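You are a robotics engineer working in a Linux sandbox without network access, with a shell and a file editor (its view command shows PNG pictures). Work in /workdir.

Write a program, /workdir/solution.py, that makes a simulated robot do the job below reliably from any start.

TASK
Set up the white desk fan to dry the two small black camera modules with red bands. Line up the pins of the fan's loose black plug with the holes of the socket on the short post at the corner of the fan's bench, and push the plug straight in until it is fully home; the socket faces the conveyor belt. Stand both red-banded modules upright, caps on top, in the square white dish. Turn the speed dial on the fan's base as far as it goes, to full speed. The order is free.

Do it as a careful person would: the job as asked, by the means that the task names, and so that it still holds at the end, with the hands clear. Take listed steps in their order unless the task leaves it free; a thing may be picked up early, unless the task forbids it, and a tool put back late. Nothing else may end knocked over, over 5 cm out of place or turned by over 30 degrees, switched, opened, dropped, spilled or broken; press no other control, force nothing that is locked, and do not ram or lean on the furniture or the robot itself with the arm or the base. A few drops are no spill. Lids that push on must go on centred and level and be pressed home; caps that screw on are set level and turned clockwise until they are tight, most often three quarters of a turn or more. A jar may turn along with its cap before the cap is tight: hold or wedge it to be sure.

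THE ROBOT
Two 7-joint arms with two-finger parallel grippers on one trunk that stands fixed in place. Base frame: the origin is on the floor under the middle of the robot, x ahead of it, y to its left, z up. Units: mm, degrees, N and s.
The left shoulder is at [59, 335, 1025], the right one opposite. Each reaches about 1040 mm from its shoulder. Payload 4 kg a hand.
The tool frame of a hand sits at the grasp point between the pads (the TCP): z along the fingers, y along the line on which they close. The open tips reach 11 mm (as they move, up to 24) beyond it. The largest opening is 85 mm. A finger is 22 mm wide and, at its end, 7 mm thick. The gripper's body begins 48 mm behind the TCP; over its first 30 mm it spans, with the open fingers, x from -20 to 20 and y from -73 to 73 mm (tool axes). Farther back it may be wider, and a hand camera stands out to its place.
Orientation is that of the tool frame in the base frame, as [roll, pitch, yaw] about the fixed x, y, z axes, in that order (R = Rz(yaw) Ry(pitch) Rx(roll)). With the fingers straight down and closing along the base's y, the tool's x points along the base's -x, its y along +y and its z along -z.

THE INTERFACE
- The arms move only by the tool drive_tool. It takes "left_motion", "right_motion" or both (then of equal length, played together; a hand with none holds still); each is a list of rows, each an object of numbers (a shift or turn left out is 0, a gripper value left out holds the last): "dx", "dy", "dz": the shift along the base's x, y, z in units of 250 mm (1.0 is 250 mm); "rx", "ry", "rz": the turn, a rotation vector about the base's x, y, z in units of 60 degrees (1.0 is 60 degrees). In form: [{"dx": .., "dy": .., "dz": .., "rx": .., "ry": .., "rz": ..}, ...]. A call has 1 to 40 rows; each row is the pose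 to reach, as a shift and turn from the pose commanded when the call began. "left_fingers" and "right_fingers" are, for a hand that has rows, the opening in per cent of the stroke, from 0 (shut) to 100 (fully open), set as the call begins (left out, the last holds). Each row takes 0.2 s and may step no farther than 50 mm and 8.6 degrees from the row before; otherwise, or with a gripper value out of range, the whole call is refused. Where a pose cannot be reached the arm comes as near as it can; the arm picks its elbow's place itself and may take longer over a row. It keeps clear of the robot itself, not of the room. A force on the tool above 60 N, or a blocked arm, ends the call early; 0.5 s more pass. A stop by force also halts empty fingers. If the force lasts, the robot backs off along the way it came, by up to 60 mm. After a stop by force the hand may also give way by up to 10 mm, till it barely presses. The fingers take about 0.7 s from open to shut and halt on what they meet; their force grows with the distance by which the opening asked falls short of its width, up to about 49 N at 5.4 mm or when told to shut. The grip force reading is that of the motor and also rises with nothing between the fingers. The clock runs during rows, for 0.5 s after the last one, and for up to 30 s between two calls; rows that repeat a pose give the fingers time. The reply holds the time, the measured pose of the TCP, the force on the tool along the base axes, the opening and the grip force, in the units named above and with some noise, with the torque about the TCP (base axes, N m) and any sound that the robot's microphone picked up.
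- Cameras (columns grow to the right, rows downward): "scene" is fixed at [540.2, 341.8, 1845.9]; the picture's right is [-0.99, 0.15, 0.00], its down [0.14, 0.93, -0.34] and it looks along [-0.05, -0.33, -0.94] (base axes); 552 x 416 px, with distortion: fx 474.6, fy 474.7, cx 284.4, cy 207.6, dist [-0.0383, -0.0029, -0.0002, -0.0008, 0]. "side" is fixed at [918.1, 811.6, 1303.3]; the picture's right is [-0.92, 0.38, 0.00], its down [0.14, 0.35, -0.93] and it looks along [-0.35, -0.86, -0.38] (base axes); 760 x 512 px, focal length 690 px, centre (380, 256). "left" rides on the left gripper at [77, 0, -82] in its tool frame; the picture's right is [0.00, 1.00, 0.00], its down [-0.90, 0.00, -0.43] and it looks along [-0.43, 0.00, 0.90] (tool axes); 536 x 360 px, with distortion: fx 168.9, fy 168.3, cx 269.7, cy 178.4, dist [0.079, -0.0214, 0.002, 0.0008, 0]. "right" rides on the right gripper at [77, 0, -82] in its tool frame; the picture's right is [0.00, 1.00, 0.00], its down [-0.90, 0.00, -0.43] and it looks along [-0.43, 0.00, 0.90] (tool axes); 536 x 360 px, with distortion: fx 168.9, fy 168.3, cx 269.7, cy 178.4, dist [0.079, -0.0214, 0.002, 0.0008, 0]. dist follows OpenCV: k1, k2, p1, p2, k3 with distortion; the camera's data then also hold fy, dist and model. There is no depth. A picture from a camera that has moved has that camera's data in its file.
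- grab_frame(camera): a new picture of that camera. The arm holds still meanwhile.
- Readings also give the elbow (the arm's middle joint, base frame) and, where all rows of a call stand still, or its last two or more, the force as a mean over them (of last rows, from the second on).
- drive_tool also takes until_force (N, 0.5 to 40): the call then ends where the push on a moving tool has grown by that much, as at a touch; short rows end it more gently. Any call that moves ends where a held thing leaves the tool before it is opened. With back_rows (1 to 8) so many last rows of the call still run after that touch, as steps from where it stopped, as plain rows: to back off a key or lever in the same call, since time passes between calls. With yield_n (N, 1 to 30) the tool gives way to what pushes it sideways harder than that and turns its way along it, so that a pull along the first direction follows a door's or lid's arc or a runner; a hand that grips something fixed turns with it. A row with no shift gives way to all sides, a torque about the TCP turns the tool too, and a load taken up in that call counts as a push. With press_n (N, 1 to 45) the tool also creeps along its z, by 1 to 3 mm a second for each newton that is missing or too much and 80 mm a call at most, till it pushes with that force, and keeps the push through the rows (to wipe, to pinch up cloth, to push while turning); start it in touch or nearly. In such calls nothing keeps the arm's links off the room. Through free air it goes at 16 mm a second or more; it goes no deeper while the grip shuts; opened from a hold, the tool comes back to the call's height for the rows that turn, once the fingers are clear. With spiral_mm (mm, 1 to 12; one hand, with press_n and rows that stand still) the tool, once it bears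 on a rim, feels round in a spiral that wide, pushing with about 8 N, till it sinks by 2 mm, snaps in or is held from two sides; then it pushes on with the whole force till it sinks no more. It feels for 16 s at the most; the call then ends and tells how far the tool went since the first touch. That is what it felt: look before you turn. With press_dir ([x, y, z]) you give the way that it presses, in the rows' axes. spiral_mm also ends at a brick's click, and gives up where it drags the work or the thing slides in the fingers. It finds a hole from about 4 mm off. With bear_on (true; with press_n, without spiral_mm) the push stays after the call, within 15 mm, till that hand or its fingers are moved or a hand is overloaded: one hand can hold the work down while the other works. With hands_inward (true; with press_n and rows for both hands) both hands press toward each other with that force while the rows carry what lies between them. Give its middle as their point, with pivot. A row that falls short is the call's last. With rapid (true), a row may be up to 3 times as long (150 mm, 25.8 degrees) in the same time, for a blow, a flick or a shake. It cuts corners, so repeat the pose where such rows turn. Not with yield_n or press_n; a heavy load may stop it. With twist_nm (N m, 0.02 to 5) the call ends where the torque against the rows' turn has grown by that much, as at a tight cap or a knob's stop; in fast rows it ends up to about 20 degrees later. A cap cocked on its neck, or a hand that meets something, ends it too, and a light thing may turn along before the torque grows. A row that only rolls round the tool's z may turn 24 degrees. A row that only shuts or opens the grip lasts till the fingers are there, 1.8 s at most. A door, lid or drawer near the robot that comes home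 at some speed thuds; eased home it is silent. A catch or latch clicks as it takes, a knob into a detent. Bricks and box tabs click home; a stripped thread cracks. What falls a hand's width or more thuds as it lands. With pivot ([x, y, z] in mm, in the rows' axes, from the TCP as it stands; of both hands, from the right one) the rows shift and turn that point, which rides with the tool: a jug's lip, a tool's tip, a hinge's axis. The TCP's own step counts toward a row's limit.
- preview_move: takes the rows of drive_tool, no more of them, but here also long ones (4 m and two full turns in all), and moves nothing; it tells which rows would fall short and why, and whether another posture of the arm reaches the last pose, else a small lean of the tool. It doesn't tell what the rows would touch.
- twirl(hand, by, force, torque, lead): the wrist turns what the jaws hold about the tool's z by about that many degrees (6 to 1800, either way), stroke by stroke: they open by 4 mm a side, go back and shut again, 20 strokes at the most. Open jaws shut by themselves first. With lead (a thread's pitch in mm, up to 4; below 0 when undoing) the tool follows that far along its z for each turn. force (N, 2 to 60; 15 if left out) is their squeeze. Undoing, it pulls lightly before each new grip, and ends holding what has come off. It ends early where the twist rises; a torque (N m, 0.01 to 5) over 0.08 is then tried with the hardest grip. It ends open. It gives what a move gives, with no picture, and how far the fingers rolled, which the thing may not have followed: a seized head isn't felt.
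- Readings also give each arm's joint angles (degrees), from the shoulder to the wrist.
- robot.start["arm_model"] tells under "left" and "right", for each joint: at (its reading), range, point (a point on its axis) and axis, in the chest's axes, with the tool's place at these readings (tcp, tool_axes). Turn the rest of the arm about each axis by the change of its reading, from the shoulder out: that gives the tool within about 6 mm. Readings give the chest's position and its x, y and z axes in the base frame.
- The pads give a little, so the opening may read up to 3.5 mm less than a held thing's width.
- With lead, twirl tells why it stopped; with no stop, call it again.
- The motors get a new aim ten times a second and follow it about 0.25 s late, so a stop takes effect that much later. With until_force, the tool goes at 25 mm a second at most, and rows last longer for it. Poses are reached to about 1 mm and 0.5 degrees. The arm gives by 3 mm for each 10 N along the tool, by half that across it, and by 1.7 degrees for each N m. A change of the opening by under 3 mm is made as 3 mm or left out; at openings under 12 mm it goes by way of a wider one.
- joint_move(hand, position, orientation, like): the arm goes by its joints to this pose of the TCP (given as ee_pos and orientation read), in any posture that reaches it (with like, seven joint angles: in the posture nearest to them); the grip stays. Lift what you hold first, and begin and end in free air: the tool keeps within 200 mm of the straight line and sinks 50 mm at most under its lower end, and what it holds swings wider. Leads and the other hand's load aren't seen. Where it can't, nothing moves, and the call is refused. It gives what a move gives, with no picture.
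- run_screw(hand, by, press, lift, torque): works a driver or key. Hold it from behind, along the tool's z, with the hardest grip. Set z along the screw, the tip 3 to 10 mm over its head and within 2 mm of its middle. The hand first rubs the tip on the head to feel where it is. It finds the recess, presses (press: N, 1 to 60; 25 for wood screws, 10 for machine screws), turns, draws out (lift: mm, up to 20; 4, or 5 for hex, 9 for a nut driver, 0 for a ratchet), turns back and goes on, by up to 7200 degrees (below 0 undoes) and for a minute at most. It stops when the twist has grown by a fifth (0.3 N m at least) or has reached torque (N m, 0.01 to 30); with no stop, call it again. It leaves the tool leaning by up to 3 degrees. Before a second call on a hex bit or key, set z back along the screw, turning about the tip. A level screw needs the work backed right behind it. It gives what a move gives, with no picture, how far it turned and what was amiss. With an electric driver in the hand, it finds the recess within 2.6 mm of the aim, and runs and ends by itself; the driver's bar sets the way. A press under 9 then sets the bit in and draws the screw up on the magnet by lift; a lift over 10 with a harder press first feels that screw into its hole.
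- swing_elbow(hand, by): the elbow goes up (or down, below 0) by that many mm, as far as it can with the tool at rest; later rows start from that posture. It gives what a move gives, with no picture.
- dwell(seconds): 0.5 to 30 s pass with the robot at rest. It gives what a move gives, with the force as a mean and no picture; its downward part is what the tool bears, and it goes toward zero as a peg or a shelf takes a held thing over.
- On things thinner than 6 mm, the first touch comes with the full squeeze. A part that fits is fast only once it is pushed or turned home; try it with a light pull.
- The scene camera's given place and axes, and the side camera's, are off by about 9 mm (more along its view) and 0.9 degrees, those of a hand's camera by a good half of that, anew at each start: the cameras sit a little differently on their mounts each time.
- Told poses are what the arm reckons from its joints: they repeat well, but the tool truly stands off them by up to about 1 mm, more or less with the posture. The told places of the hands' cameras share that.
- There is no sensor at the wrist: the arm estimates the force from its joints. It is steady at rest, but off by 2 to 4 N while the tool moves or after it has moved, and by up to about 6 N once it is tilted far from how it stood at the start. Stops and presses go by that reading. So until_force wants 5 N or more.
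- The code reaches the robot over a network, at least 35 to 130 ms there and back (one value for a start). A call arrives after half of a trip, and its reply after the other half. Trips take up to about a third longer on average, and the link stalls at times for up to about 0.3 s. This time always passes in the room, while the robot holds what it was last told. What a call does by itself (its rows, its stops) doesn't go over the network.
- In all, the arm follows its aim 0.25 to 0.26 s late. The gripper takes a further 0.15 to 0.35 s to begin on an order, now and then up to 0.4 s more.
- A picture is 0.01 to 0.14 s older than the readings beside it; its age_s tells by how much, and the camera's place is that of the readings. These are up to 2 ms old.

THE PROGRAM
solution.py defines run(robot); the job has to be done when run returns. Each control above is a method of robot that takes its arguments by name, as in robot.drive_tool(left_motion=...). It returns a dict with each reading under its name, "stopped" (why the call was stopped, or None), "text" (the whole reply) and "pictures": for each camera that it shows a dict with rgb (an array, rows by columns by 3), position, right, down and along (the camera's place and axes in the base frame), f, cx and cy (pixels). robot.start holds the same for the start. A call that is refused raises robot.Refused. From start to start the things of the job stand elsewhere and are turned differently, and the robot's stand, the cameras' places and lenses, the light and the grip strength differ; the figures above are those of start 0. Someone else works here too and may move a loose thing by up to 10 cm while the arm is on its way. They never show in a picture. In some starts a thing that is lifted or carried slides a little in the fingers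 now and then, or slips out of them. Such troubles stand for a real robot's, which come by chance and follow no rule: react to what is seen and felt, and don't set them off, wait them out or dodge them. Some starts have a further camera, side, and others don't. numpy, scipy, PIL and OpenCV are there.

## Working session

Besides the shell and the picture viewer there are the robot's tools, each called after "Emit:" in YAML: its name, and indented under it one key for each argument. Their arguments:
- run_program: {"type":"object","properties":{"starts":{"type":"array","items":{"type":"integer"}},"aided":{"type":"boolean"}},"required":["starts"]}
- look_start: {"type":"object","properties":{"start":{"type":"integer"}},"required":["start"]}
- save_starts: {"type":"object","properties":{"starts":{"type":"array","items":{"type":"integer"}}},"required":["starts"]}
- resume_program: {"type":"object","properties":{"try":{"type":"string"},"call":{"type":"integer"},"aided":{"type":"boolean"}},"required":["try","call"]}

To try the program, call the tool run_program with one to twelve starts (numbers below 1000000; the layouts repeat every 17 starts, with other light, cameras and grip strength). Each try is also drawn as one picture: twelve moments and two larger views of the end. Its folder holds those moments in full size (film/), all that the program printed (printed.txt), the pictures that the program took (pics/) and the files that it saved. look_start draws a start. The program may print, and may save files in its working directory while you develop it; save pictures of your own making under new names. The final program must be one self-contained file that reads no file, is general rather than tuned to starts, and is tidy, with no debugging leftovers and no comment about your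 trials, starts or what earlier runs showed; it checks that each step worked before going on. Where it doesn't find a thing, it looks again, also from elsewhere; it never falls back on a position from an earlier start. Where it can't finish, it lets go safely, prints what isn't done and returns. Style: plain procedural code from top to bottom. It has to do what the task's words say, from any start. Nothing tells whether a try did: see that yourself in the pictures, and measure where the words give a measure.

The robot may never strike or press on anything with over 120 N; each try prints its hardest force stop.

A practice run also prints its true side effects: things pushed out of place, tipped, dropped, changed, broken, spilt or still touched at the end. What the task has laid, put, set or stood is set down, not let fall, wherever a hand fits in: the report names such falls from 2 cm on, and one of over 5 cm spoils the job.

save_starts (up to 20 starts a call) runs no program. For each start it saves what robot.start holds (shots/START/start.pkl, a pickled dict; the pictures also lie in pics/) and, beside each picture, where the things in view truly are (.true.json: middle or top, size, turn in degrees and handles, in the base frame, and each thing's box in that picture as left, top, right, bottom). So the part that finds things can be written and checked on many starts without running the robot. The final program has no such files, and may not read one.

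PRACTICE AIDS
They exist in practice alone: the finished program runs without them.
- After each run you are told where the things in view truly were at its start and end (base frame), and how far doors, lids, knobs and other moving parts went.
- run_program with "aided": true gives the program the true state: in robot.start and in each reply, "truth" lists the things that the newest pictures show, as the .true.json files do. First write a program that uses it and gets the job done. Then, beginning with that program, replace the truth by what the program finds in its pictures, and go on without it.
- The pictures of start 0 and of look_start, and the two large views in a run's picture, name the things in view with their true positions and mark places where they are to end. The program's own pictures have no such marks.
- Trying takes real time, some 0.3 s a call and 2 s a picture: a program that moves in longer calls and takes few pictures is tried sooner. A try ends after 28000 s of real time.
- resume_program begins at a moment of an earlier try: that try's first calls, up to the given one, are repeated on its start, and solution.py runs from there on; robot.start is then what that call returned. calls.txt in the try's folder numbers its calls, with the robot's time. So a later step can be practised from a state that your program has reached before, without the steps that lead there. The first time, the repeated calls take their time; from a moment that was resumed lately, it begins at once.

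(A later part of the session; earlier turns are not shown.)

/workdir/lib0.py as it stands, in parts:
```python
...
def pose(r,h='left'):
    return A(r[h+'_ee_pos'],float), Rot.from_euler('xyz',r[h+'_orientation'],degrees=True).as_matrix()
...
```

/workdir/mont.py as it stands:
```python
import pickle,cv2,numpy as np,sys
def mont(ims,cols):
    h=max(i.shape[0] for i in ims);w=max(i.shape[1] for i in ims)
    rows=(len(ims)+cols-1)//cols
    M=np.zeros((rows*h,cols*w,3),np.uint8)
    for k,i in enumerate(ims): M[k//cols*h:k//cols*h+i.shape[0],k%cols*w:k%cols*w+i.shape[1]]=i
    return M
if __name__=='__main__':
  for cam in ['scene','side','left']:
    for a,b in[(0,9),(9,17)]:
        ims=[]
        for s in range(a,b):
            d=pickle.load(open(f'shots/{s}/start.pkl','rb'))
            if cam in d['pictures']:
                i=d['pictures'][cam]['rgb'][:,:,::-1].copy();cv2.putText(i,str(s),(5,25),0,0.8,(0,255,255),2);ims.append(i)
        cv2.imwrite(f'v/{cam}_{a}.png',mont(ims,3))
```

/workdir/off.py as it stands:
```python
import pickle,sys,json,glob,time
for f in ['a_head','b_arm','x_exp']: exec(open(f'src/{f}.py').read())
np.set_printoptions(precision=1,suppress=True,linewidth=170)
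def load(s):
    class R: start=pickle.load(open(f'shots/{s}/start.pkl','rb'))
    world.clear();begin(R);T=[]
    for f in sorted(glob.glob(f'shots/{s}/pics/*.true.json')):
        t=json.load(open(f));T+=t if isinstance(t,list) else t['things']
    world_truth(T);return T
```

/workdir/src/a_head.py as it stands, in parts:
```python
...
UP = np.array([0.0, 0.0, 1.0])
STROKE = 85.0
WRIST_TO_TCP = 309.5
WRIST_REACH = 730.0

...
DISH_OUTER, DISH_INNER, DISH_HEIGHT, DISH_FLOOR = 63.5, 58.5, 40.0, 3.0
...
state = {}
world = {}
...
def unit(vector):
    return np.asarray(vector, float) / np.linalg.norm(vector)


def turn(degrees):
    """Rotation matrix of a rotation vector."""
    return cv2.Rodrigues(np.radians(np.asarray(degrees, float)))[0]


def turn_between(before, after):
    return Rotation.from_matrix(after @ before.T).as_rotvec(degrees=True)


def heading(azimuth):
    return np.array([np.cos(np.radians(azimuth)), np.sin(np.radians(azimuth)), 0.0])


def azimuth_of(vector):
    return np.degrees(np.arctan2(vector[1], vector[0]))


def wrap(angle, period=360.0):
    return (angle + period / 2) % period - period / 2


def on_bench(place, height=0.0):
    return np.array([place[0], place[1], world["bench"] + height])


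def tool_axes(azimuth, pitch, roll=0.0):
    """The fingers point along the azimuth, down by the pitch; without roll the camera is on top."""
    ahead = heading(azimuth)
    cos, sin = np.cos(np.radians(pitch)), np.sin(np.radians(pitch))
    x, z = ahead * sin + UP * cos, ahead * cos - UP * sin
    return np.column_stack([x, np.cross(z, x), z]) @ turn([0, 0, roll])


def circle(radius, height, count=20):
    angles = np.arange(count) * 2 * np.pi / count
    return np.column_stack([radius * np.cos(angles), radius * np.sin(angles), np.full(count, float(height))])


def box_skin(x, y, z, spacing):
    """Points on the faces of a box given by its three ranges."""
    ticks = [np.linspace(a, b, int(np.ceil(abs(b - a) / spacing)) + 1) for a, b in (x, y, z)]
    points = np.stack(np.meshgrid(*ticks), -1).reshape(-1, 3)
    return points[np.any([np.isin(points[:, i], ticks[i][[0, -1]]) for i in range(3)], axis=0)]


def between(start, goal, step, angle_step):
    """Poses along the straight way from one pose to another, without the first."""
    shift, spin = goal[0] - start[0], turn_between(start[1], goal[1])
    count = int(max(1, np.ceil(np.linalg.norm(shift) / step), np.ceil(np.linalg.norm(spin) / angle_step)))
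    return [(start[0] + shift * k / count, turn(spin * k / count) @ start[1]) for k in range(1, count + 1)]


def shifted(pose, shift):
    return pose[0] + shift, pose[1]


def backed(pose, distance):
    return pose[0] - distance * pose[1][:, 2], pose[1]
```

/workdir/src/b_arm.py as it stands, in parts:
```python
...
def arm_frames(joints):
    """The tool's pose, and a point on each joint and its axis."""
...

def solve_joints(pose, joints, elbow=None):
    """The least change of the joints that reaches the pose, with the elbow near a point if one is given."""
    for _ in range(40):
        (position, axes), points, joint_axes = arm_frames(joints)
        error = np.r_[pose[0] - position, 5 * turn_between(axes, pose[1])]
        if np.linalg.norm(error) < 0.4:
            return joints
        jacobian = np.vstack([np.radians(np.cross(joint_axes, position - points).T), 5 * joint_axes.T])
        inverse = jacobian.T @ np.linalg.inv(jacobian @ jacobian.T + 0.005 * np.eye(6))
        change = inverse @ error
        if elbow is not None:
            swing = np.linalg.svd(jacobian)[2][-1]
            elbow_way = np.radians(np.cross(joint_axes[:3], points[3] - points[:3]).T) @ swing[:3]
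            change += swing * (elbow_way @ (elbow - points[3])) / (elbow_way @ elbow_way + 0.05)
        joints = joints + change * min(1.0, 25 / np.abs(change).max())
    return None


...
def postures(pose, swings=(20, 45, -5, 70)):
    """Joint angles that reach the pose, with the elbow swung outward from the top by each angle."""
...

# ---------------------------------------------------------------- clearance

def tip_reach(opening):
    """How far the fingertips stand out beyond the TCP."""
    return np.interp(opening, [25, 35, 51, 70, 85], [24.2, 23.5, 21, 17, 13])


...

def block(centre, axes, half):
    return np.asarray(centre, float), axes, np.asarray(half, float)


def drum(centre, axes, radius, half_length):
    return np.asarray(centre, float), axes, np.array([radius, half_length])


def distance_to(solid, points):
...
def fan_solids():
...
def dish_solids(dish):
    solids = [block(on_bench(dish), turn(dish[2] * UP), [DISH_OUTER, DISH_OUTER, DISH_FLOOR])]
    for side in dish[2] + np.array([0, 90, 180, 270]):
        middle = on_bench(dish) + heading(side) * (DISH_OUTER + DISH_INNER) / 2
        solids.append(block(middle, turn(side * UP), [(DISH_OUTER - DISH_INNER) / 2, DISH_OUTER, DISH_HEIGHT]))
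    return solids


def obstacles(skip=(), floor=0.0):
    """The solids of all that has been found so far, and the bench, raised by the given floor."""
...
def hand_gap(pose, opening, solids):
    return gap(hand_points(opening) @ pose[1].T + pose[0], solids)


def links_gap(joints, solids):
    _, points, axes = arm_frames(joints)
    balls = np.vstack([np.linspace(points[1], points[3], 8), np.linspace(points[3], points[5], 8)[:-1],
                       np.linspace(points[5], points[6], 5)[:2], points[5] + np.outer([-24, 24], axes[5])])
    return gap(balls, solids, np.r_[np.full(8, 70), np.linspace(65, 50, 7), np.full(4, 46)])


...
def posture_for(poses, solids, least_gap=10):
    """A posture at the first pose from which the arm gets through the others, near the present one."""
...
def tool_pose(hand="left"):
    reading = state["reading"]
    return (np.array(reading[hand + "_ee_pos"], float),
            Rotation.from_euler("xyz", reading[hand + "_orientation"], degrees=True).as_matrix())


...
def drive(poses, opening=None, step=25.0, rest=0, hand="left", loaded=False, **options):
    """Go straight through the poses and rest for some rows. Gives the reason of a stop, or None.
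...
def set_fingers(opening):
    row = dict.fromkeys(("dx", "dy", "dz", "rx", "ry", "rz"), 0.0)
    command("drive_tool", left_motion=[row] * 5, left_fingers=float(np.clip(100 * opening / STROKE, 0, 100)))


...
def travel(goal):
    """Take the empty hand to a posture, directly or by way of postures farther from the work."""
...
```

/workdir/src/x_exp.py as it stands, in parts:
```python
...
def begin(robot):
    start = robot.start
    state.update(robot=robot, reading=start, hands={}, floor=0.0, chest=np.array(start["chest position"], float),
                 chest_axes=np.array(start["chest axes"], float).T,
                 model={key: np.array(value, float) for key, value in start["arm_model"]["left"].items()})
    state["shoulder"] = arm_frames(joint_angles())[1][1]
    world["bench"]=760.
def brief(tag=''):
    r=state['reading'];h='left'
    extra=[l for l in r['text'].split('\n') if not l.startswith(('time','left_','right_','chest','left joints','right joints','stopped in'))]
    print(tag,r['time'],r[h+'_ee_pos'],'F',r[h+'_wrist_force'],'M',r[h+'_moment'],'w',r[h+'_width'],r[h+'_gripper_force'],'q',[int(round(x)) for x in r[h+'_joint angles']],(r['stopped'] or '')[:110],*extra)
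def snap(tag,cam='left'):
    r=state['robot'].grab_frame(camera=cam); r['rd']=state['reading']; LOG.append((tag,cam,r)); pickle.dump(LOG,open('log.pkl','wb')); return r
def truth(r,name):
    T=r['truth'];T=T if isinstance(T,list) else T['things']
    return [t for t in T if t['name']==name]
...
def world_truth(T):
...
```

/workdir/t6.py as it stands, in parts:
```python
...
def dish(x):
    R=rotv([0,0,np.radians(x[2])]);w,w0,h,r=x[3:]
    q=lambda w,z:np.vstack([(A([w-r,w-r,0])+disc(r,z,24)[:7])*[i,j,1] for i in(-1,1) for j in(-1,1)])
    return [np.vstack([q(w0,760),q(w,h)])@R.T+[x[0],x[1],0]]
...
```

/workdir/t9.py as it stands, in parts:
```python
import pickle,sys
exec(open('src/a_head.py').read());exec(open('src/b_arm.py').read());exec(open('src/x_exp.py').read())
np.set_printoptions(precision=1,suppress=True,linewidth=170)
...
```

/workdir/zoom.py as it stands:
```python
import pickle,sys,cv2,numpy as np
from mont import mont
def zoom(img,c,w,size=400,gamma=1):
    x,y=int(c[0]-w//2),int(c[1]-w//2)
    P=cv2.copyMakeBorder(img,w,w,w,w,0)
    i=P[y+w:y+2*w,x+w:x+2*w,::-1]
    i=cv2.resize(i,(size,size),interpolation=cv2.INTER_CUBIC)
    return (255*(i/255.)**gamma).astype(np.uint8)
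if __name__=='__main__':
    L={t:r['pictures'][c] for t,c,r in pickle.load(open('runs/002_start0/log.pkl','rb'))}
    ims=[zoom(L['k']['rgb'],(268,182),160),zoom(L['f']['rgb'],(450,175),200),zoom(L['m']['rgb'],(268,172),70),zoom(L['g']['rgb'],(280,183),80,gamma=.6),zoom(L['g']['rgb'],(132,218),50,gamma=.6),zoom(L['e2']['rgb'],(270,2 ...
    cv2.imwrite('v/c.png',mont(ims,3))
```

View /workdir/v/c.png

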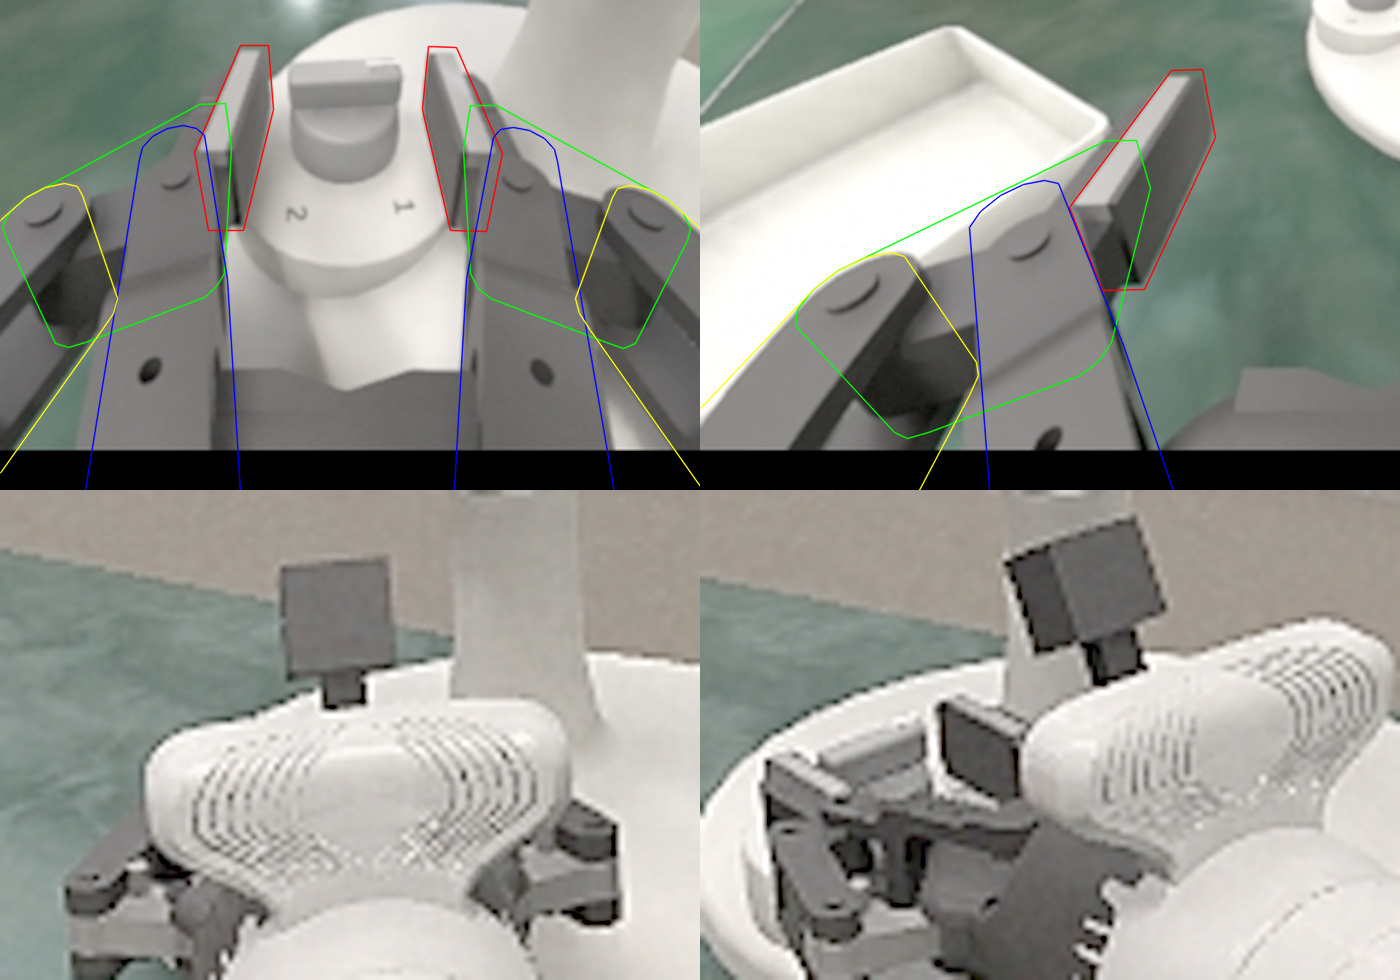

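```bash
cd /workdir && python - <<'E'
s=open('src/b_arm.py').read()
a=s.index('def tip_reach(');b=s.index('def block(')
s=s[:a]+'''def finger_angle(opening):
    return np.arcsin((opening / 2 - 5.7) / 57.5)


def tip_reach(opening):
    """How far the fingertips stand out beyond the TCP."""
    return 57.5 * np.cos(finger_angle(opening)) - 33


def link_points(start, end):
    """Points on a link of a finger between two joints, each given as half width, y and z."""
    count = int(np.linalg.norm(np.subtract(start, end)) / 7) + 2
    return np.array([[side * half, y + dy, z + dz] for half, y, z in np.linspace(start, end, count)
                     for side in (-1, 0, 1) for dy, dz in ((5, 0), (-5, 0), (0, 5), (0, -5))])


def hand_points(opening):
    """Points on the gripper, its camera and the wrist, in the tool frame."""
    if opening not in state["hands"]:
        tip, pad, crank = tip_reach(opening), opening / 2, 0.58 - finger_angle(opening)
        inner, outer = np.array([13.5, pad + 7.5, tip - 44.5]), np.array([13.5, pad + 25.5, tip - 51])
        root, knee = np.array([19.5, 13.2, -77.5]), [13.5, 30.6 + 31.7 * np.cos(crank), -83.5 + 31.7 * np.sin(crank)]
        widening = np.r_[19.5, (0.75 * inner + 0.25 * root)[1:]]
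        links = [([7, pad + 8.5, tip - 23], outer), (inner, outer), (inner, widening), (widening, root), (outer, knee),
                 (knee, [13.5, 30.6, -83.5])]
        finger = np.vstack([box_skin((-11, 11), (pad, pad + 7.5), (tip - 37.5, tip), 5.5)]
                           + [link_points(*link) for link in links])
        camera = box_skin((-13, 13), (-13, 13), (-26, 0), 9) @ turn([0, -25.5, 0]).T + [77, 0, -84]
        mounts = [box_skin((38, 70), (-8, 8), (-122, -105), 17), box_skin((38, 77), (-45, 45), (-168, -130), 20),
                  box_skin((-53, -30), (-17, 17), (-118, -83), 12), box_skin((-24, 24), (-30, 30), (-80, -66), 12)]
        wrist = [circle(39, depth, 16) for depth in range(-90, -240, -24)]
        state["hands"][opening] = np.vstack([finger, finger * [1, -1, 1], camera] + mounts + wrist)
    return state["hands"][opening]


'''+s[b:]
open('src/b_arm.py','w').write(s)
E
cat > e_dish.py <<'E'
def module_grasp(foot,az,pitch,h):
    R=tool_axes(az,pitch);return foot+h*UP-R@[-11,0,24.2],R
def run(robot):
    begin(robot);T=robot.start['truth'];world_truth(T if isinstance(T,list) else T['things'])
    drive([(np.array([260,-380,1200.]),tool_pose('right')[1])],hand='right',step=45)
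    def look(tag,*names):
        r=snap(tag,'scene');print('   ',[{k:v for k,v in t.items() if k in('centre','top','yaw','tilt')} for n in names for t in truth(r,n)])
    # hook the dish
    d=world['dish'];rad=azimuth_of(on_bench(d)-state['shoulder'])
    az=rad+wrap(d[2]-rad,45);corner=abs(wrap(az-d[2],90))>20
    wall=58.5*1.414-9 if corner else 58.5
    pitch=42;R=tool_axes(az,pitch)
    low=on_bench(d,27)-heading(az)*(wall-13/np.tan(np.radians(pitch))-7)
    hook=(low-R@[-11,0,24.2],R)
    print(az,corner,np.linalg.norm(backed(hook,WRIST_TO_TCP)[0]-state['shoulder']),hand_gap(hook,0,dish_solids(d)))
    pull=shifted(hook,-heading(az)*85)
    way=[shifted(backed(hook,50),30*UP),backed(hook,40),hook,pull]
    q=posture_for(way,obstacles());print(q)
    set_fingers(0);travel(q);snap('a')
    drive(way[1:3],step=10,rest=2);brief('hook');snap('b');snap('bs','side')
    for k in(20,40,60,85):
        drive([shifted(hook,-heading(az)*k)],step=6,rest=1,loaded=True);brief('pull');look('p%d'%k,'weighing dish')
    snap('c')
    drive([shifted(pull,heading(az)*6),shifted(pull,heading(az)*6+40*UP)],step=8);look('p','weighing dish')
    # push back
    R=tool_axes(az,35);out=63.5*1.414-22 if corner else 63.5
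    tipc=on_bench(d,22)-heading(az)*(out+78+15)
    push=(tipc-R@[11,0,tip_reach(36)],R)
    drive([shifted(push,60*UP),push],opening=36,step=15);brief('push');snap('d')
    for k in(30,60,93):
        drive([shifted(push,heading(az)*k)],step=6,rest=1,loaded=True);brief('push');look('q%d'%k,'weighing dish')
    snap('e')
    drive([shifted(push,60*UP)])
    # cap grip
    m=world['modules'][0][0];g=module_grasp(on_bench(m),-20,40,15)
    way=[backed(g,50),g]
    q=posture_for(way,obstacles());travel(q)
    drive([g],opening=45,step=10,rest=2);snap('f');set_fingers(23);brief('shut');snap('g')
    drive([shifted(g,15*UP)],step=8,rest=2);brief('lift');look('h','round cap','red-banded reject module');snap('i');snap('is','side')
    drive([shifted(g,-8*UP)],step=3,until_force=6);brief('down');look('j','round cap','red-banded reject module')
    set_fingers(36);drive([backed(g,40)]);look('k','round cap','red-banded reject module')
E
cat src/a_head.py src/b_arm.py src/x_exp.py e_dish.py > solution.py
```

```text
(no output)
```

Emit:
run_program:
  starts: [13]
  aided: true

```text
start 13: the program crashed; ended at 5 s after 2 calls; force stops 0; side effects: none; picture: runs/008_start13/film.png
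truly, at the start (base frame, mm): desk fan plug middle [487.0, 166.0, 781.0], turned 70.0 degrees; socket middle [387.0, 34.0, 845.0], turned 135.0 degrees; red-banded reject module middle [672.0, 177.0, 770.0], turned 135.0 degrees; weighing dish top [999.0, -39.0, 763.0], turned 121.0 degrees; red-banded reject module middle [580.0, 226.0, 770.0], turned 135.0 degrees; desk fan speed dial middle [705.0, -98.0, 807.0], turned to 0.0 degrees (shut 0.0, open 120.0); desk fan vanes middle [678.0, -108.0, 1025.0], turned to -0.0 degrees (shut 0.0, open 180.0); desk fan middle [639.0, -122.0, 959.0], turned 110.0 degrees; round cap middle [580.0, 226.0, 777.0], turned 135.0 degrees; desk fan cord middle [547.0, 73.0, 788.0]
truly, at the end (base frame, mm): desk fan plug middle [487.0, 166.0, 781.0], turned 70.0 degrees; socket middle [387.0, 34.0, 845.0], turned 135.0 degrees; red-banded reject module middle [672.0, 177.0, 770.0], turned 135.0 degrees; weighing dish top [999.0, -39.0, 763.0], turned 121.0 degrees; red-banded reject module middle [580.0, 226.0, 770.0], turned 135.0 degrees; desk fan speed dial middle [705.0, -98.0, 807.0], turned to 0.0 degrees (shut 0.0, open 120.0); round cap middle [580.0, 226.0, 777.0], turned 135.0 degrees; desk fan cord middle [547.0, 73.0, 788.0]
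truly, parts that move: desk fan speed dial turns from 0 (shut) to 120 (open) degrees: 0 at the start, 0 to 0 on the way, 0 at the end; desk fan vanes turns from 0 (shut) to 180 (open) degrees: -0 at the start, -0 to -0 on the way, -0 at the end
-14.0 True 722.0249974851592 5.150843008267064
None
Traceback (most recent call last):
  File "solution.py", line 452, in run
    set_fingers(0);travel(q);snap('a')
                   ~~~~~~^^^
  File "solution.py", line 386, in travel
    needed = min(25, sweep_gap(start, start, solids) - 2, sweep_gap(goal, goal, solids) - 2)
                                                          ~~~~~~~~~^^^^^^^^^^^^^^^^^^^^
  File "solution.py", line 365, in sweep_gap
    count = int(np.abs(goal - start).max() / 4) + 2
                       ~~~~~^~~~~~~
TypeError: unsupported operand type(s) for -: 'NoneType' and 'NoneType'
```

```bash
cd /workdir && cat > t12.py <<'E'
exec(open('off.py').read())
load(13)
d=world['dish'];az=-14
R=tool_axes(az,42);low=on_bench(d,27)-heading(az)*(73.7-13/np.tan(np.radians(42))-7)
hook=(low-R@[-11,0,24.2],R)
p=shifted(backed(hook,50),30*UP)
for q in postures(p,swings=(0,20,45,70)):
    print(q,[round(links_gap(q,[o])) for o in obstacles()],[round(hand_gap(p,0,[o])) for o in obstacles()])
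    j=q
    for g in between(p,hook,20,10):
        j=solve_joints(g,j);print('  ',j,j is not None and round(links_gap(j,obstacles())))
E
python t12.py
```

```text
[ 25.8  66.9   2.8  43.   15.7  23.6 -23.6] [60, 60, 18, 0, -31, -38, -34, -21, -4, 60, 60, 60, 60, 60, 60, 60, 60, 60, 60, 60, 60, 60, 60, 60, 60, 60, 60] [60, 60, 60, 60, 49, 39, 31, 23, 13, 60, 60, 60, 60, 60, 60, 60, 60, 60, 60, 50, 50, 60, 60, 60, 60, 60, 60]
   [ 25.5  69.8   2.5  39.4  15.6  24.3 -23.1] -40
   [ 25.2  72.9   2.1  35.2  15.4  25.3 -22.6] -39
   [ 24.9  76.3   1.5  30.3  15.1  26.9 -21.8] -33
   [ 24.5  80.2   0.9  24.1  14.8  29.1 -20.6] -29
[  25.9   66.9    2.9   43.1 -164.3  -23.6  156.3] [60, 60, 18, -1, -31, -39, -34, -22, -5, 60, 60, 60, 60, 60, 60, 60, 60, 60, 60, 60, 60, 60, 60, 60, 60, 60, 60] [60, 60, 60, 60, 49, 39, 31, 23, 13, 60, 60, 60, 60, 60, 60, 60, 60, 60, 60, 50, 50, 60, 60, 60, 60, 60, 60]
   [  25.6   69.8    2.5   39.4 -164.4  -24.3  156.8] -41
   [  25.3   72.9    2.1   35.3 -164.6  -25.3  157.4] -39
   [  24.9   76.3    1.6   30.3 -164.8  -26.8  158.2] -34
   [  24.6   80.2    0.9   24.1 -165.2  -29.   159.3] -29
```

```bash
cd /workdir && cat > t10.py <<'E'
exec(open('off.py').read())
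def module_grasp(foot,az,pitch,h):
    R=tool_axes(az,pitch);return foot+h*UP-R@[-11,0,24.2],R
def arm_clear(P,R,solids):
    W=P-WRIST_TO_TCP*R[:,2];v=state['shoulder']-W;d=np.linalg.norm(v,axis=1,keepdims=True)
    balls=np.stack([W+R[:,2]*k for k in(0,60,120)]+[W+v/d*k for k in(50,100,150)],1)
    return (d[:,0]<WRIST_REACH)&(np.min([distance_to(s,balls).min(1) for s in solids],0)>62)
def options(dish,h,m,op=33):
    D=turn(dish[2]*UP);g=np.arange(-40,41,4.);grid=np.array([(x,y,0) for x in g for y in g]);rad=azimuth_of(on_bench(dish)-state['shoulder']);C=[];fan=fan_solids()[:8]
    for pitch in range(70,24,-5):
        for az in rad+np.array([-30,-24,-18,-12,-6,0,8,16]):
            o,R=module_grasp(DISH_FLOOR*UP,az,pitch,h);H=(hand_points(op)@R.T+o)@D;H=H[H[:,2]<40+m]
            r=np.sqrt(m*m-np.maximum(H[:,2:]-40,0)**2)
            ok=np.all((grid[:,:2]+(H[:,:2]+r).max(0)<DISH_INNER)&(grid[:,:2]+(H[:,:2]-r).min(0)>-DISH_INNER),1)
            if not ok.any():continue
            S=on_bench(dish)+grid[ok]@D.T
            S=S[arm_clear(S+o,R,fan)]
            if len(S):C.append((pitch,az-rad,S,H[H[:,2]<25+m]@D.T))
    return C
def plan(dish,h,m):
    C=options(dish,h,m)
    if not C:return None
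    U=np.unique(np.vstack([c[2] for c in C]),axis=0)
    U=U[cv2.convexHull(U[:,:2].astype(np.float32),returnPoints=False)[:,0]]
    for p,az,S,H in C:
        rel=S[:,None]-U
        g=np.minimum(distance_to(drum([0,0,14],np.eye(3),13,11),rel[:,:,None]+H).min(2),np.linalg.norm(rel,axis=2)-26)
        if g.max()>m:return p,round(az)
    return 'one'
for s in range(17):
    load(s);d=world['dish'];v=d[:2]-state['shoulder'][:2];D=np.linalg.norm(v)
    print(s,round(D),round(wrap(d[2]-azimuth_of(v),90)),end=' ')
    for h in(4,9,14,24):
        for m in(10,7,4,0):
            if m==0 or isinstance(r:=plan(d,h,m),tuple):break
        print('h',h,'m',m,r,end=' | ')
    print()
    if s in(6,7,10,13):
      for da in(0,-25):
        for k in(40,70,100):
            print('      drag',da,k,end=' ');dd=d-np.r_[heading(azimuth_of(v)+da)[:2]*k,0]
            for h in(4,9,14):
                for m in(10,7,4,0):
                    if m==0 or isinstance(r:=plan(dd,h,m),tuple):break
                print('h',h,'m',m,r,end=' | ')
            print()
E
time python t10.py
```

```text
0 842 3 h 4 m 10 (70, -18) | h 9 m 10 (70, -18) | h 14 m 10 (70, -24) | h 24 m 10 (70, -24) | 
1 865 19 h 4 m 10 (65, -12) | h 9 m 10 (65, -18) | h 14 m 10 (70, 16) | h 24 m 10 (70, -6) | 
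2 848 21 h 4 m 10 (70, 0) | h 9 m 10 (70, -12) | h 14 m 10 (70, -18) | h 24 m 10 (70, -24) | 
3 838 -39 h 4 m 10 (70, -30) | h 9 m 10 (70, -30) | h 14 m 10 (70, -30) | h 24 m 10 (70, -30) | 
4 912 -36 h 4 m 7 (55, -12) | h 9 m 10 (55, -18) | h 14 m 10 (55, -24) | h 24 m 10 (60, -18) | 
5 833 10 h 4 m 10 (70, -24) | h 9 m 10 (70, -24) | h 14 m 10 (70, -30) | h 24 m 10 (70, -30) | 
6 955 -1 h 4 m 0 one | h 9 m 4 (45, -12) | h 14 m 7 (50, -6) | h 24 m 10 (50, -12) | 
      drag 0 40 h 4 m 10 (55, -12) | h 9 m 10 (55, -12) | h 14 m 10 (60, 0) | 
      drag 0 70 h 4 m 10 (60, -18) | h 9 m 10 (65, -6) | h 14 m 10 (65, -12) | 
      drag 0 100 h 4 m 10 (70, -6) | h 9 m 10 (70, -12) | h 14 m 10 (70, -18) | 
      drag -25 40 h 4 m 7 (55, -12) | h 9 m 10 (55, -12) | h 14 m 10 (55, -18) | 
      drag -25 70 h 4 m 10 (60, -12) | h 9 m 10 (60, -18) | h 14 m 10 (60, -18) | 
      drag -25 100 h 4 m 10 (65, -18) | h 9 m 10 (70, -6) | h 14 m 10 (70, -6) | 
7 990 -44 h 4 m 0 None | h 9 m 0 None | h 14 m 0 None | h 24 m 7 (40, -18) | 
      drag 0 40 h 4 m 0 None | h 9 m 4 (45, -12) | h 14 m 7 (45, -18) | 
      drag 0 70 h 4 m 4 (50, -18) | h 9 m 7 (55, 0) | h 14 m 10 (55, -12) | 
      drag 0 100 h 4 m 7 (60, -12) | h 9 m 10 (60, -12) | h 14 m 10 (60, -24) | 
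      drag -25 40 h 4 m 0 None | h 9 m 0 one | h 14 m 4 (50, -12) | 
      drag -25 70 h 4 m 4 (50, -12) | h 9 m 7 (50, -12) | h 14 m 10 (50, -18) | 
      drag -25 100 h 4 m 7 (55, -18) | h 9 m 10 (55, -18) | h 14 m 10 (60, -12) | 
8 816 -7 h 4 m 10 (70, -30) | h 9 m 10 (70, -30) | h 14 m 10 (70, -30) | h 24 m 10 (70, -30) | 
9 786 -17 h 4 m 10 (70, -30) | h 9 m 10 (70, -30) | h 14 m 10 (70, -30) | h 24 m 10 (70, -30) | 
10 935 -40 h 4 m 0 one | h 9 m 7 (50, -6) | h 14 m 10 (50, -12) | h 24 m 10 (55, -12) | 
      drag 0 40 h 4 m 7 (60, 0) | h 9 m 10 (60, -6) | h 14 m 10 (60, -24) | 
      drag 0 70 h 4 m 10 (65, -18) | h 9 m 10 (65, -24) | h 14 m 10 (65, -30) | 
      drag 0 100 h 4 m 10 (70, -30) | h 9 m 10 (70, -30) | h 14 m 10 (70, -30) | 
      drag -25 40 h 4 m 7 (55, -24) | h 9 m 10 (55, -24) | h 14 m 10 (60, -18) | 
      drag -25 70 h 4 m 10 (60, -30) | h 9 m 10 (65, -12) | h 14 m 10 (65, -24) | 
      drag -25 100 h 4 m 10 (70, -12) | h 9 m 10 (70, -18) | h 14 m 10 (70, -30) | 
11 757 3 h 4 m 10 (70, -30) | h 9 m 10 (70, -30) | h 14 m 10 (70, -30) | h 24 m 10 (70, -30) | 
12 894 -13 h 4 m 10 (60, -18) | h 9 m 10 (60, -18) | h 14 m 10 (65, -12) | h 24 m 10 (65, -12) | 
13 1011 -37 h 4 m 0 None | h 9 m 0 None | h 14 m 0 None | h 24 m 4 (40, 0) | 
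      drag 0 40 h 4 m 0 None | h 9 m 0 None | h 14 m 4 (45, -12) | 
      drag 0 70 h 4 m 0 one | h 9 m 7 (40, 0) | h 14 m 10 (50, -6) | 
      drag 0 100 h 4 m 7 (55, -12) | h 9 m 10 (55, -18) | h 14 m 10 (55, -24) | 
      drag -25 40 h 4 m 0 None | h 9 m 0 None | h 14 m 0 one | 
      drag -25 70 h 4 m 0 None | h 9 m 4 (45, -18) | h 14 m 7 (50, -6) | 
      drag -25 100 h 4 m 4 (50, -24) | h 9 m 7 (55, 0) | h 14 m 10 (55, -12) | 
14 838 -19 h 4 m 10 (70, -30) | h 9 m 10 (70, -30) | h 14 m 10 (70, -30) | h 24 m 10 (70, -30) | 
15 819 -16 h 4 m 10 (70, -30) | h 9 m 10 (70, -30) | h 14 m 10 (70, -30) | h 24 m 10 (70, -30) | 
16 925 -32 h 4 m 4 (50, -18) | h 9 m 7 (50, -24) | h 14 m 10 (55, -6) | h 24 m 10 (55, -24) | 
real	0m8.040s
user	0m8.072s
sys	0m0.120s
```

```bash
cd /workdir && cat > t12.py <<'E'
exec(open('off.py').read())
load(13)
d=world['dish'];way=-14
for pitch in(30,35,40,45):
  for az in(-22,-26,-30,-34,-38):
    R=tool_axes(az,pitch);low=on_bench(d,29)-heading(way)*(73.7-11/np.tan(np.radians(pitch))-8)
    hook=(low-R@[-11,0,24.2],R);pull=shifted(hook,-heading(-22)*85)
    f=lambda p:max([round(links_gap(q,obstacles())) for q in postures(p,swings=(45,70))],default=None)
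    print(pitch,az,round(np.linalg.norm(backed(hook,WRIST_TO_TCP)[0]-state['shoulder'])),round(hand_gap(hook,0,dish_solids(d))),f(hook),f(pull),round(hand_gap(pull,0,obstacles(('dish',)))))
E
python t12.py
```

```text
30 -22 684 3 None 40 29
30 -26 685 3 None 55 29
30 -30 688 3 None 60 29
30 -34 693 3 58 60 29
30 -38 699 3 None 60 29
35 -22 696 4 None 29 29
35 -26 696 4 None 44 29
35 -30 699 4 34 None 29
35 -34 703 4 None None 29
35 -38 709 4 None 60 29
40 -22 711 5 None None 29
40 -26 711 4 14 None 29
40 -30 714 4 None None 29
40 -34 718 4 None None 29
40 -38 723 4 None 60 29
45 -22 729 5 None None 29
45 -26 730 5 None 24 29
45 -30 732 5 None None 29
45 -34 735 5 None 47 29
45 -38 740 5 None 59 29
```

```bash
cd /workdir && python - <<'E'
exec(open('off.py').read())
load(13)
np.set_printoptions(precision=3)
p,P,Ax=arm_frames(np.zeros(7));print(p,P,Ax,sep='\n')
load(5)
p,P,Ax=arm_frames(np.zeros(7));print(p,P,Ax,sep='\n')
E
```

```text
(array([  60.211,  328.75 , 2069.503]), array([[-1.,  0.,  0.],
       [-0., -1.,  0.],
       [ 0.,  0.,  1.]]))
[[  60.2    330.     896.4  ]
 [  60.156  335.423 1024.8  ]
 [  60.244  341.79  1235.215]
 [  60.21   335.338 1445.606]
 [  60.217  329.035 1654.033]
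 [  60.232  328.834 1760.003]
 [  60.223  328.687 1927.503]]
[[ 0.  0. -1.]
 [-0.  1.  0.]
 [ 0.  0.  1.]
 [-0.  1. -0.]
 [ 0.  0.  1.]
 [-0.  1.  0.]
 [ 0.  0.  1.]]
(array([  60.176,  328.712, 2069.367]), array([[-1.,  0., -0.],
       [-0., -1.,  0.],
       [-0.,  0.,  1.]]))
[[  60.1    330.1    896.4  ]
 [  60.141  335.466 1024.8  ]
 [  60.145  341.875 1235.147]
 [  60.185  335.455 1445.532]
 [  60.201  329.129 1653.911]
 [  60.176  328.951 1759.867]
 [  60.193  328.712 1927.367]]
[[ 0.  0. -1.]
 [-0.  1.  0.]
 [ 0.  0.  1.]
 [-0.  1. -0.]
 [ 0.  0.  1.]
 [-0.  1. -0.]
 [-0.  0.  1.]]
```

```bash
cd /workdir && python - <<'E'
s=open('src/b_arm.py').read()
a=s.index('def solve_joints(');b=s.index('# ---------------------------------------------------------------- clearance')
s=s[:a]+'''def solve_joints(pose, joints):
    """The joint angles that reach the pose with the least change, or None."""
    for _ in range(40):
        (position, axes), points, joint_axes = arm_frames(joints)
        error = np.r_[pose[0] - position, 5 * turn_between(axes, pose[1])]
        if np.linalg.norm(error) < 0.4:
            return joints
        jacobian = np.vstack([np.radians(np.cross(joint_axes, position - points).T), 5 * joint_axes.T])
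        change = jacobian.T @ np.linalg.solve(jacobian @ jacobian.T + 0.005 * np.eye(6), error)
        joints = joints + change * min(1.0, 25 / np.abs(change).max())
    return None


def joint_room(joints):
    limits = state["model"]["range"]
    return np.minimum(joints - limits[:, 0], limits[:, 1] - joints).min()


def within_reach(pose):
    return 290 < np.linalg.norm(backed(pose, WRIST_TO_TCP)[0] - state["shoulder"]) < WRIST_REACH


def postures(pose, swings=(20, 45, -5, 70)):
    """Joint angles that reach the pose, with the elbow swung outward from the top by each angle."""
    if not within_reach(pose):
        return
    line = backed(pose, WRIST_TO_TCP)[0] - state["shoulder"]
    span, along = np.linalg.norm(line), unit(line)
    rise = np.arccos((UPPER_ARM ** 2 + span ** 2 - FOREARM ** 2) / (2 * UPPER_ARM * span))
    for swing in swings:
        upper = np.cos(rise) * along + np.sin(rise) * turn(-swing * along) @ unit(UP - along[2] * along)
        fore = unit(line - UPPER_ARM * upper)
        bend, inward = np.degrees(np.arccos(upper @ fore)), unit(fore - upper @ fore * upper)
        arm = np.column_stack([inward, np.cross(upper, inward), upper])
        shoulder = Rotation.from_matrix(arm).as_euler("ZYZ", degrees=True) * [-1, 1, 1]
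        wrist = Rotation.from_matrix((arm @ turn([0, bend, 0])).T @ pose[1] * [-1, -1, 1]).as_euler("ZYZ", degrees=True)
        for flip in (wrist, wrap(wrist * [1, -1, 1] + [180, 0, 180])):
            joints = solve_joints(pose, np.r_[shoulder, bend, flip])
            if joints is not None and joint_room(joints) > 4:
                yield joints


'''+s[b:]
open('src/b_arm.py','w').write(s)
s=open('src/a_head.py').read()
s=s.replace('WRIST_TO_TCP = 309.5\n','UPPER_ARM, FOREARM, WRIST_TO_TCP = 420.8, 314.4, 309.5\n')
open('src/a_head.py','w').write(s)
E
python t12.py; python - <<'E'
exec(open('/workdir/off.py').read())
load(13)
for az in(-20,-30,-40):
  for q in postures((np.array([940,-25,805.]),tool_axes(az,40))): print(az,q,round(links_gap(q,obstacles())))
E
```

```text
30 -22 684 3 24 40 29
30 -26 685 3 38 55 29
30 -30 688 3 49 60 29
30 -34 693 3 60 60 29
30 -38 699 3 60 60 29
35 -22 696 4 5 29 29
35 -26 696 4 20 44 29
35 -30 699 4 35 59 29
35 -34 703 4 51 60 29
35 -38 709 4 60 60 29
40 -22 711 5 -1 22 29
40 -26 711 4 15 36 29
40 -30 714 4 31 50 29
40 -34 718 4 48 60 29
40 -38 723 4 60 60 29
45 -22 729 5 3 13 29
45 -26 730 5 18 24 29
45 -30 732 5 None 36 29
45 -34 735 5 None 49 29
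45 -38 740 5 None 60 29
-20 [ 18.4  80.6 -20.1  28.5  36.8  23.7 -20.1] -10
-20 [  18.5   80.6  -20.    28.6 -143.1  -23.7  159.7] -11
-20 [ 14.4  83.9 -44.9  28.   69.1  29.2 -29.6] -9
-20 [  14.5   83.9  -44.7   28.1 -110.8  -29.1  150.2] -9
-20 [23.5 79.2  4.5 29.3 -2.1 21.7 -3.1] -11
-20 [ 12.1  88.5 -69.5  27.7  95.   35.9 -31.8] -9
-20 [ 12.1  88.5 -69.4  27.8 -84.9 -35.9 148. ] -9
-30 [ 15.3  81.4 -20.6  26.7  11.4  24.1  12.4] 29
-30 [  15.4   81.3  -20.5   26.7 -168.6  -24.1 -167.7] 29
-30 [ 11.6  84.5 -45.1  26.1  46.9  27.1  -0.6] 29
-30 [ 20.1  80.    4.1  27.4 -26.2  25.   27.9] 31
-30 [  20.1   80.     4.2   27.3  153.8  -25.  -152.3] 31
-30 [  9.6  88.8 -69.6  25.8  76.4  32.6  -7.1] 29
-40 [ 13.7  85.4 -20.6  16.6  -7.5  34.3  37.6] 60
-40 [ 11.5  87.5 -45.1  16.1  22.5  34.7  30.6] 60
-40 [  11.6   87.5  -45.1   16.1 -157.5  -34.7 -149.5] 60
-40 [ 16.6  84.2   4.1  17.4 -37.1  35.9  44.2] 60
-40 [  16.7   84.2    4.1   17.2  142.9  -35.9 -136. ] 60
-40 [ 10.4  90.2 -69.6  15.8  51.4  36.8  25. ] 60
-40 [  10.4   90.2  -69.5   15.9 -128.6  -36.8 -155.1] 60
```

```bash
cd /workdir && python - <<'E'
s=open('e_dish.py').read()
s=s.replace("pitch=42;R=tool_axes(az,pitch)","pitch=38;R=tool_axes(-33,pitch)").replace("low=on_bench(d,27)-heading(az)*(wall-13/np.tan(np.radians(pitch))-7)","low=on_bench(d,29)-heading(az)*(wall-11/np.tan(np.radians(pitch))-8)")
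s=s.replace("R=tool_axes(az,35)","R=tool_axes(-30,30)")
open('e_dish.py','w').write(s)
E
cat src/a_head.py src/b_arm.py src/x_exp.py e_dish.py > solution.py
```

```text
(no output)
```

Emit:
run_program:
  starts: [13]
  aided: true

```text
start 13: the program ran to its end; ended at 50 s after 43 calls; force stops 0; side effects: none; picture: runs/009_start13/film.png
truly, at the start (base frame, mm): desk fan plug middle [487.0, 166.0, 781.0], turned 70.0 degrees; socket middle [387.0, 34.0, 845.0], turned 135.0 degrees; red-banded reject module middle [672.0, 177.0, 770.0], turned 135.0 degrees; weighing dish top [999.0, -39.0, 763.0], turned 121.0 degrees; red-banded reject module middle [580.0, 226.0, 770.0], turned 135.0 degrees; desk fan speed dial middle [705.0, -98.0, 807.0], turned to 0.0 degrees (shut 0.0, open 120.0); desk fan vanes middle [678.0, -108.0, 1025.0], turned to -0.0 degrees (shut 0.0, open 180.0); desk fan middle [639.0, -122.0, 959.0], turned 110.0 degrees; round cap middle [580.0, 226.0, 777.0], turned 135.0 degrees; desk fan cord middle [547.0, 73.0, 788.0]
truly, at the end (base frame, mm): desk fan plug middle [487.0, 166.0, 781.0], turned 70.0 degrees; socket middle [387.0, 34.0, 845.0], turned 135.0 degrees; red-banded reject module middle [672.0, 176.0, 770.0], turned 134.0 degrees; weighing dish top [1003.0, -45.0, 763.0], turned 120.0 degrees; red-banded reject module middle [580.0, 226.0, 770.0], turned 135.0 degrees; desk fan speed dial middle [705.0, -98.0, 807.0], turned to 0.0 degrees (shut 0.0, open 120.0); round cap middle [672.0, 176.0, 777.0], turned 134.0 degrees; round cap middle [580.0, 226.0, 777.0], turned 135.0 degrees; desk fan cord middle [547.0, 73.0, 788.0]; desk fan middle [639.0, -122.0, 959.0], turned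 110.0 degrees; desk fan vanes middle [678.0, -108.0, 1025.0], turned to -0.0 degrees (shut 0.0, open 180.0); weighing dish middle [1003.0, -45.0, 780.0], turned 120.0 degrees
truly, parts that move: desk fan speed dial turns from 0 (shut) to 120 (open) degrees: 0 at the start, 0 to 0 on the way, 0 at the end; desk fan vanes turns from 0 (shut) to 180 (open) degrees: -0 at the start, -0 to -0 on the way, -0 at the end
 {'centre': [950.0, -25.0, 780.0], 'yaw': 122.0, 'tilt': 0}]
pull 23.3 [856.4, 0.5, 814.5] F [2.7, 1.6, 2.5] M [-0.09, -0.17, -0.31] w 0.0 44.3 q [9, 67, -21, 64, 5, 1, 19] 
    [{'top': [934.0, -20.0, 763.0], 'yaw': 122.0}, {'centre': [934.0, -20.0, 780.0], 'yaw': 122.0, 'tilt': 0}]
    [{'top': [934.0, -20.0, 763.0], 'yaw': 122.0}, {'centre': [934.0, -20.0, 780.0], 'yaw': 122.0, 'tilt': 0}]
push 27.6 [821.0, 12.9, 784.0] F [1.0, 1.4, 3.4] M [0.17, 0.15, -0.18] w 35.9 0.0 q [8, 68, -20, 80, 6, -24, 18] 
push 29.5 [849.3, 5.1, 783.0] F [0.1, 3.2, 0.7] M [-0.13, -0.29, -0.56] w 35.9 0.1 q [9, 70, -20, 72, 7, -19, 17] 
    [{'top': [943.0, -27.0, 763.0], 'yaw': 123.0}, {'centre': [943.0, -27.0, 780.0], 'yaw': 123.0, 'tilt': 0}]
push 31.4 [879.0, -2.1, 783.9] F [1.2, 2.3, -0.3] M [-0.11, -0.38, -0.64] w 35.9 0.0 q [9, 73, -21, 64, 8, -13, 17] 
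    [{'top': [972.0, -36.0, 763.0], 'yaw': 122.0}, {'centre': [972.0, -36.0, 780.0], 'yaw': 122.0, 'tilt': 0}]
push 33.6 [911.2, -10.4, 783.7] F [0.7, 0.8, 0.9] M [-0.02, -0.19, -0.33] w 35.9 0.1 q [10, 77, -22, 53, 9, -6, 17] 
    [{'top': [1003.0, -45.0, 763.0], 'yaw': 120.0}, {'centre': [1003.0, -45.0, 780.0], 'yaw': 120.0, 'tilt': 0}]
shut 42.8 [661.4, 180.9, 799.1] F [1.4, 1.6, 2.6] M [-0.09, -0.07, -0.49] w 25.9 15.5 q [-8, 52, -26, 118, -8, -36, 29] 
lift 44.2 [661.6, 181.0, 814.5] F [1.9, 0.7, 0.4] M [-0.05, -0.2, -0.38] w 21.8 0.0 q [-8, 50, -26, 118, -9, -34, 29] stopped in row 4 (left hand): the held thing left the tool; the commanded pose is now the measured one
    [{'centre': [672.0, 176.0, 777.0], 'yaw': 134.0, 'tilt': 0}, {'centre': [580.0, 226.0, 777.0], 'yaw': 135.0, 'tilt': 0}, {'centre': [672.0, 176.0, 770.0], 'yaw': 134.0, 'tilt': 0}, {'centre': [580.0, 226.0, 770.0], 'yaw': 135.0, 'tilt': 0}]
down 46.3 [661.7, 180.6, 806.4] F [2.2, 2.0, 3.0] M [-0.06, 0.09, -0.52] w 21.8 0.4 q [-8, 51, -26, 118, -8, -35, 29] stopped in row 5 (left hand): the force on the tool changed by as much as was asked; the commanded pose now li
    [{'centre': [672.0, 176.0, 777.0], 'yaw': 134.0, 'tilt': 0}, {'centre': [580.0, 226.0, 777.0], 'yaw': 135.0, 'tilt': 0}, {'centre': [672.0, 176.0, 770.0], 'yaw': 134.0, 'tilt': 0}, {'centre': [580.0, 226.0, 770.0], 'yaw': 135.0, 'tilt': 0}]
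    [{'centre': [672.0, 176.0, 777.0], 'yaw': 134.0, 'tilt': 0}, {'centre': [580.0, 226.0, 777.0], 'yaw': 135.0, 'tilt': 0}, {'centre': [672.0, 176.0, 770.0], 'yaw': 134.0, 'tilt': 0}, {'centre': [580.0, 226.0, 770.0], 'yaw': 135.0, 'tilt': 0}]
```

```bash
cd /workdir && head -12 runs/009_start13/printed.txt | cut -c1-220; python - <<'E'
import pickle,cv2,numpy as np,sys
from zoom import *
L={t:r['pictures'][c] for t,c,r in pickle.load(open('/workdir/runs/009_start13/log.pkl','rb'))}
ims=[cv2.resize(L[k]['rgb'][:,:,::-1],(500,336)) for k in('b','c','e')]+[zoom(L[k]['rgb'],(268,215),90,500,gamma=.6) for k in('f','g','i')]
cv2.imwrite('/workdir/v/c.png',mont(ims,3))
E
```

```text
-14.0 True 710.3880976176819 4.152180011439573
[  9.32748681  68.05402857 -22.28516354  48.16110433   5.47989137
  15.83232733  19.95250002]
hook 16.0 [938.5, -20.3, 813.2] F [2.6, -1.6, 0.2] M [0.08, -0.24, -0.21] w 0.0 43.3 q [13, 80, -23, 31, 5, 20, 22] 
pull 17.9 [919.5, -15.3, 814.4] F [4.7, -2.7, 1.9] M [0.25, -0.05, -0.2] w 0.0 44.5 q [11, 76, -22, 41, 5, 15, 21] 
    [{'top': [997.0, -38.0, 763.0], 'yaw': 121.0}, {'centre': [997.0, -38.0, 780.0], 'yaw': 121.0, 'tilt': 0}]
pull 19.6 [900.6, -9.1, 815.4] F [4.0, -0.6, 3.5] M [0.09, -0.03, -0.34] w 0.0 44.6 q [10, 73, -22, 49, 5, 10, 20] 
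    [{'top': [985.0, -34.0, 805.0], 'yaw': 117.0}, {'centre': [978.0, -32.0, 820.0], 'yaw': 117.0, 'tilt': 28}]
pull 21.4 [879.9, -5.3, 812.7] F [3.1, 1.7, 0.6] M [0.1, -0.17, -0.52] w 0.0 43.2 q [10, 70, -21, 56, 5, 5, 20] 
    [{'top': [950.0, -25.0, 763.0], 'yaw': 122.0}, {'centre': [950.0, -25.0, 780.0], 'yaw': 122.0, 'tilt': 0}]
pull 23.3 [856.4, 0.5, 814.5] F [2.7, 1.6, 2.5] M [-0.09, -0.17, -0.31] w 0.0 44.3 q [9, 67, -21, 64, 5, 1, 19] 
    [{'top': [934.0, -20.0, 763.0], 'yaw': 122.0}, {'centre': [934.0, -20.0, 780.0], 'yaw': 122.0, 'tilt': 0}]
```

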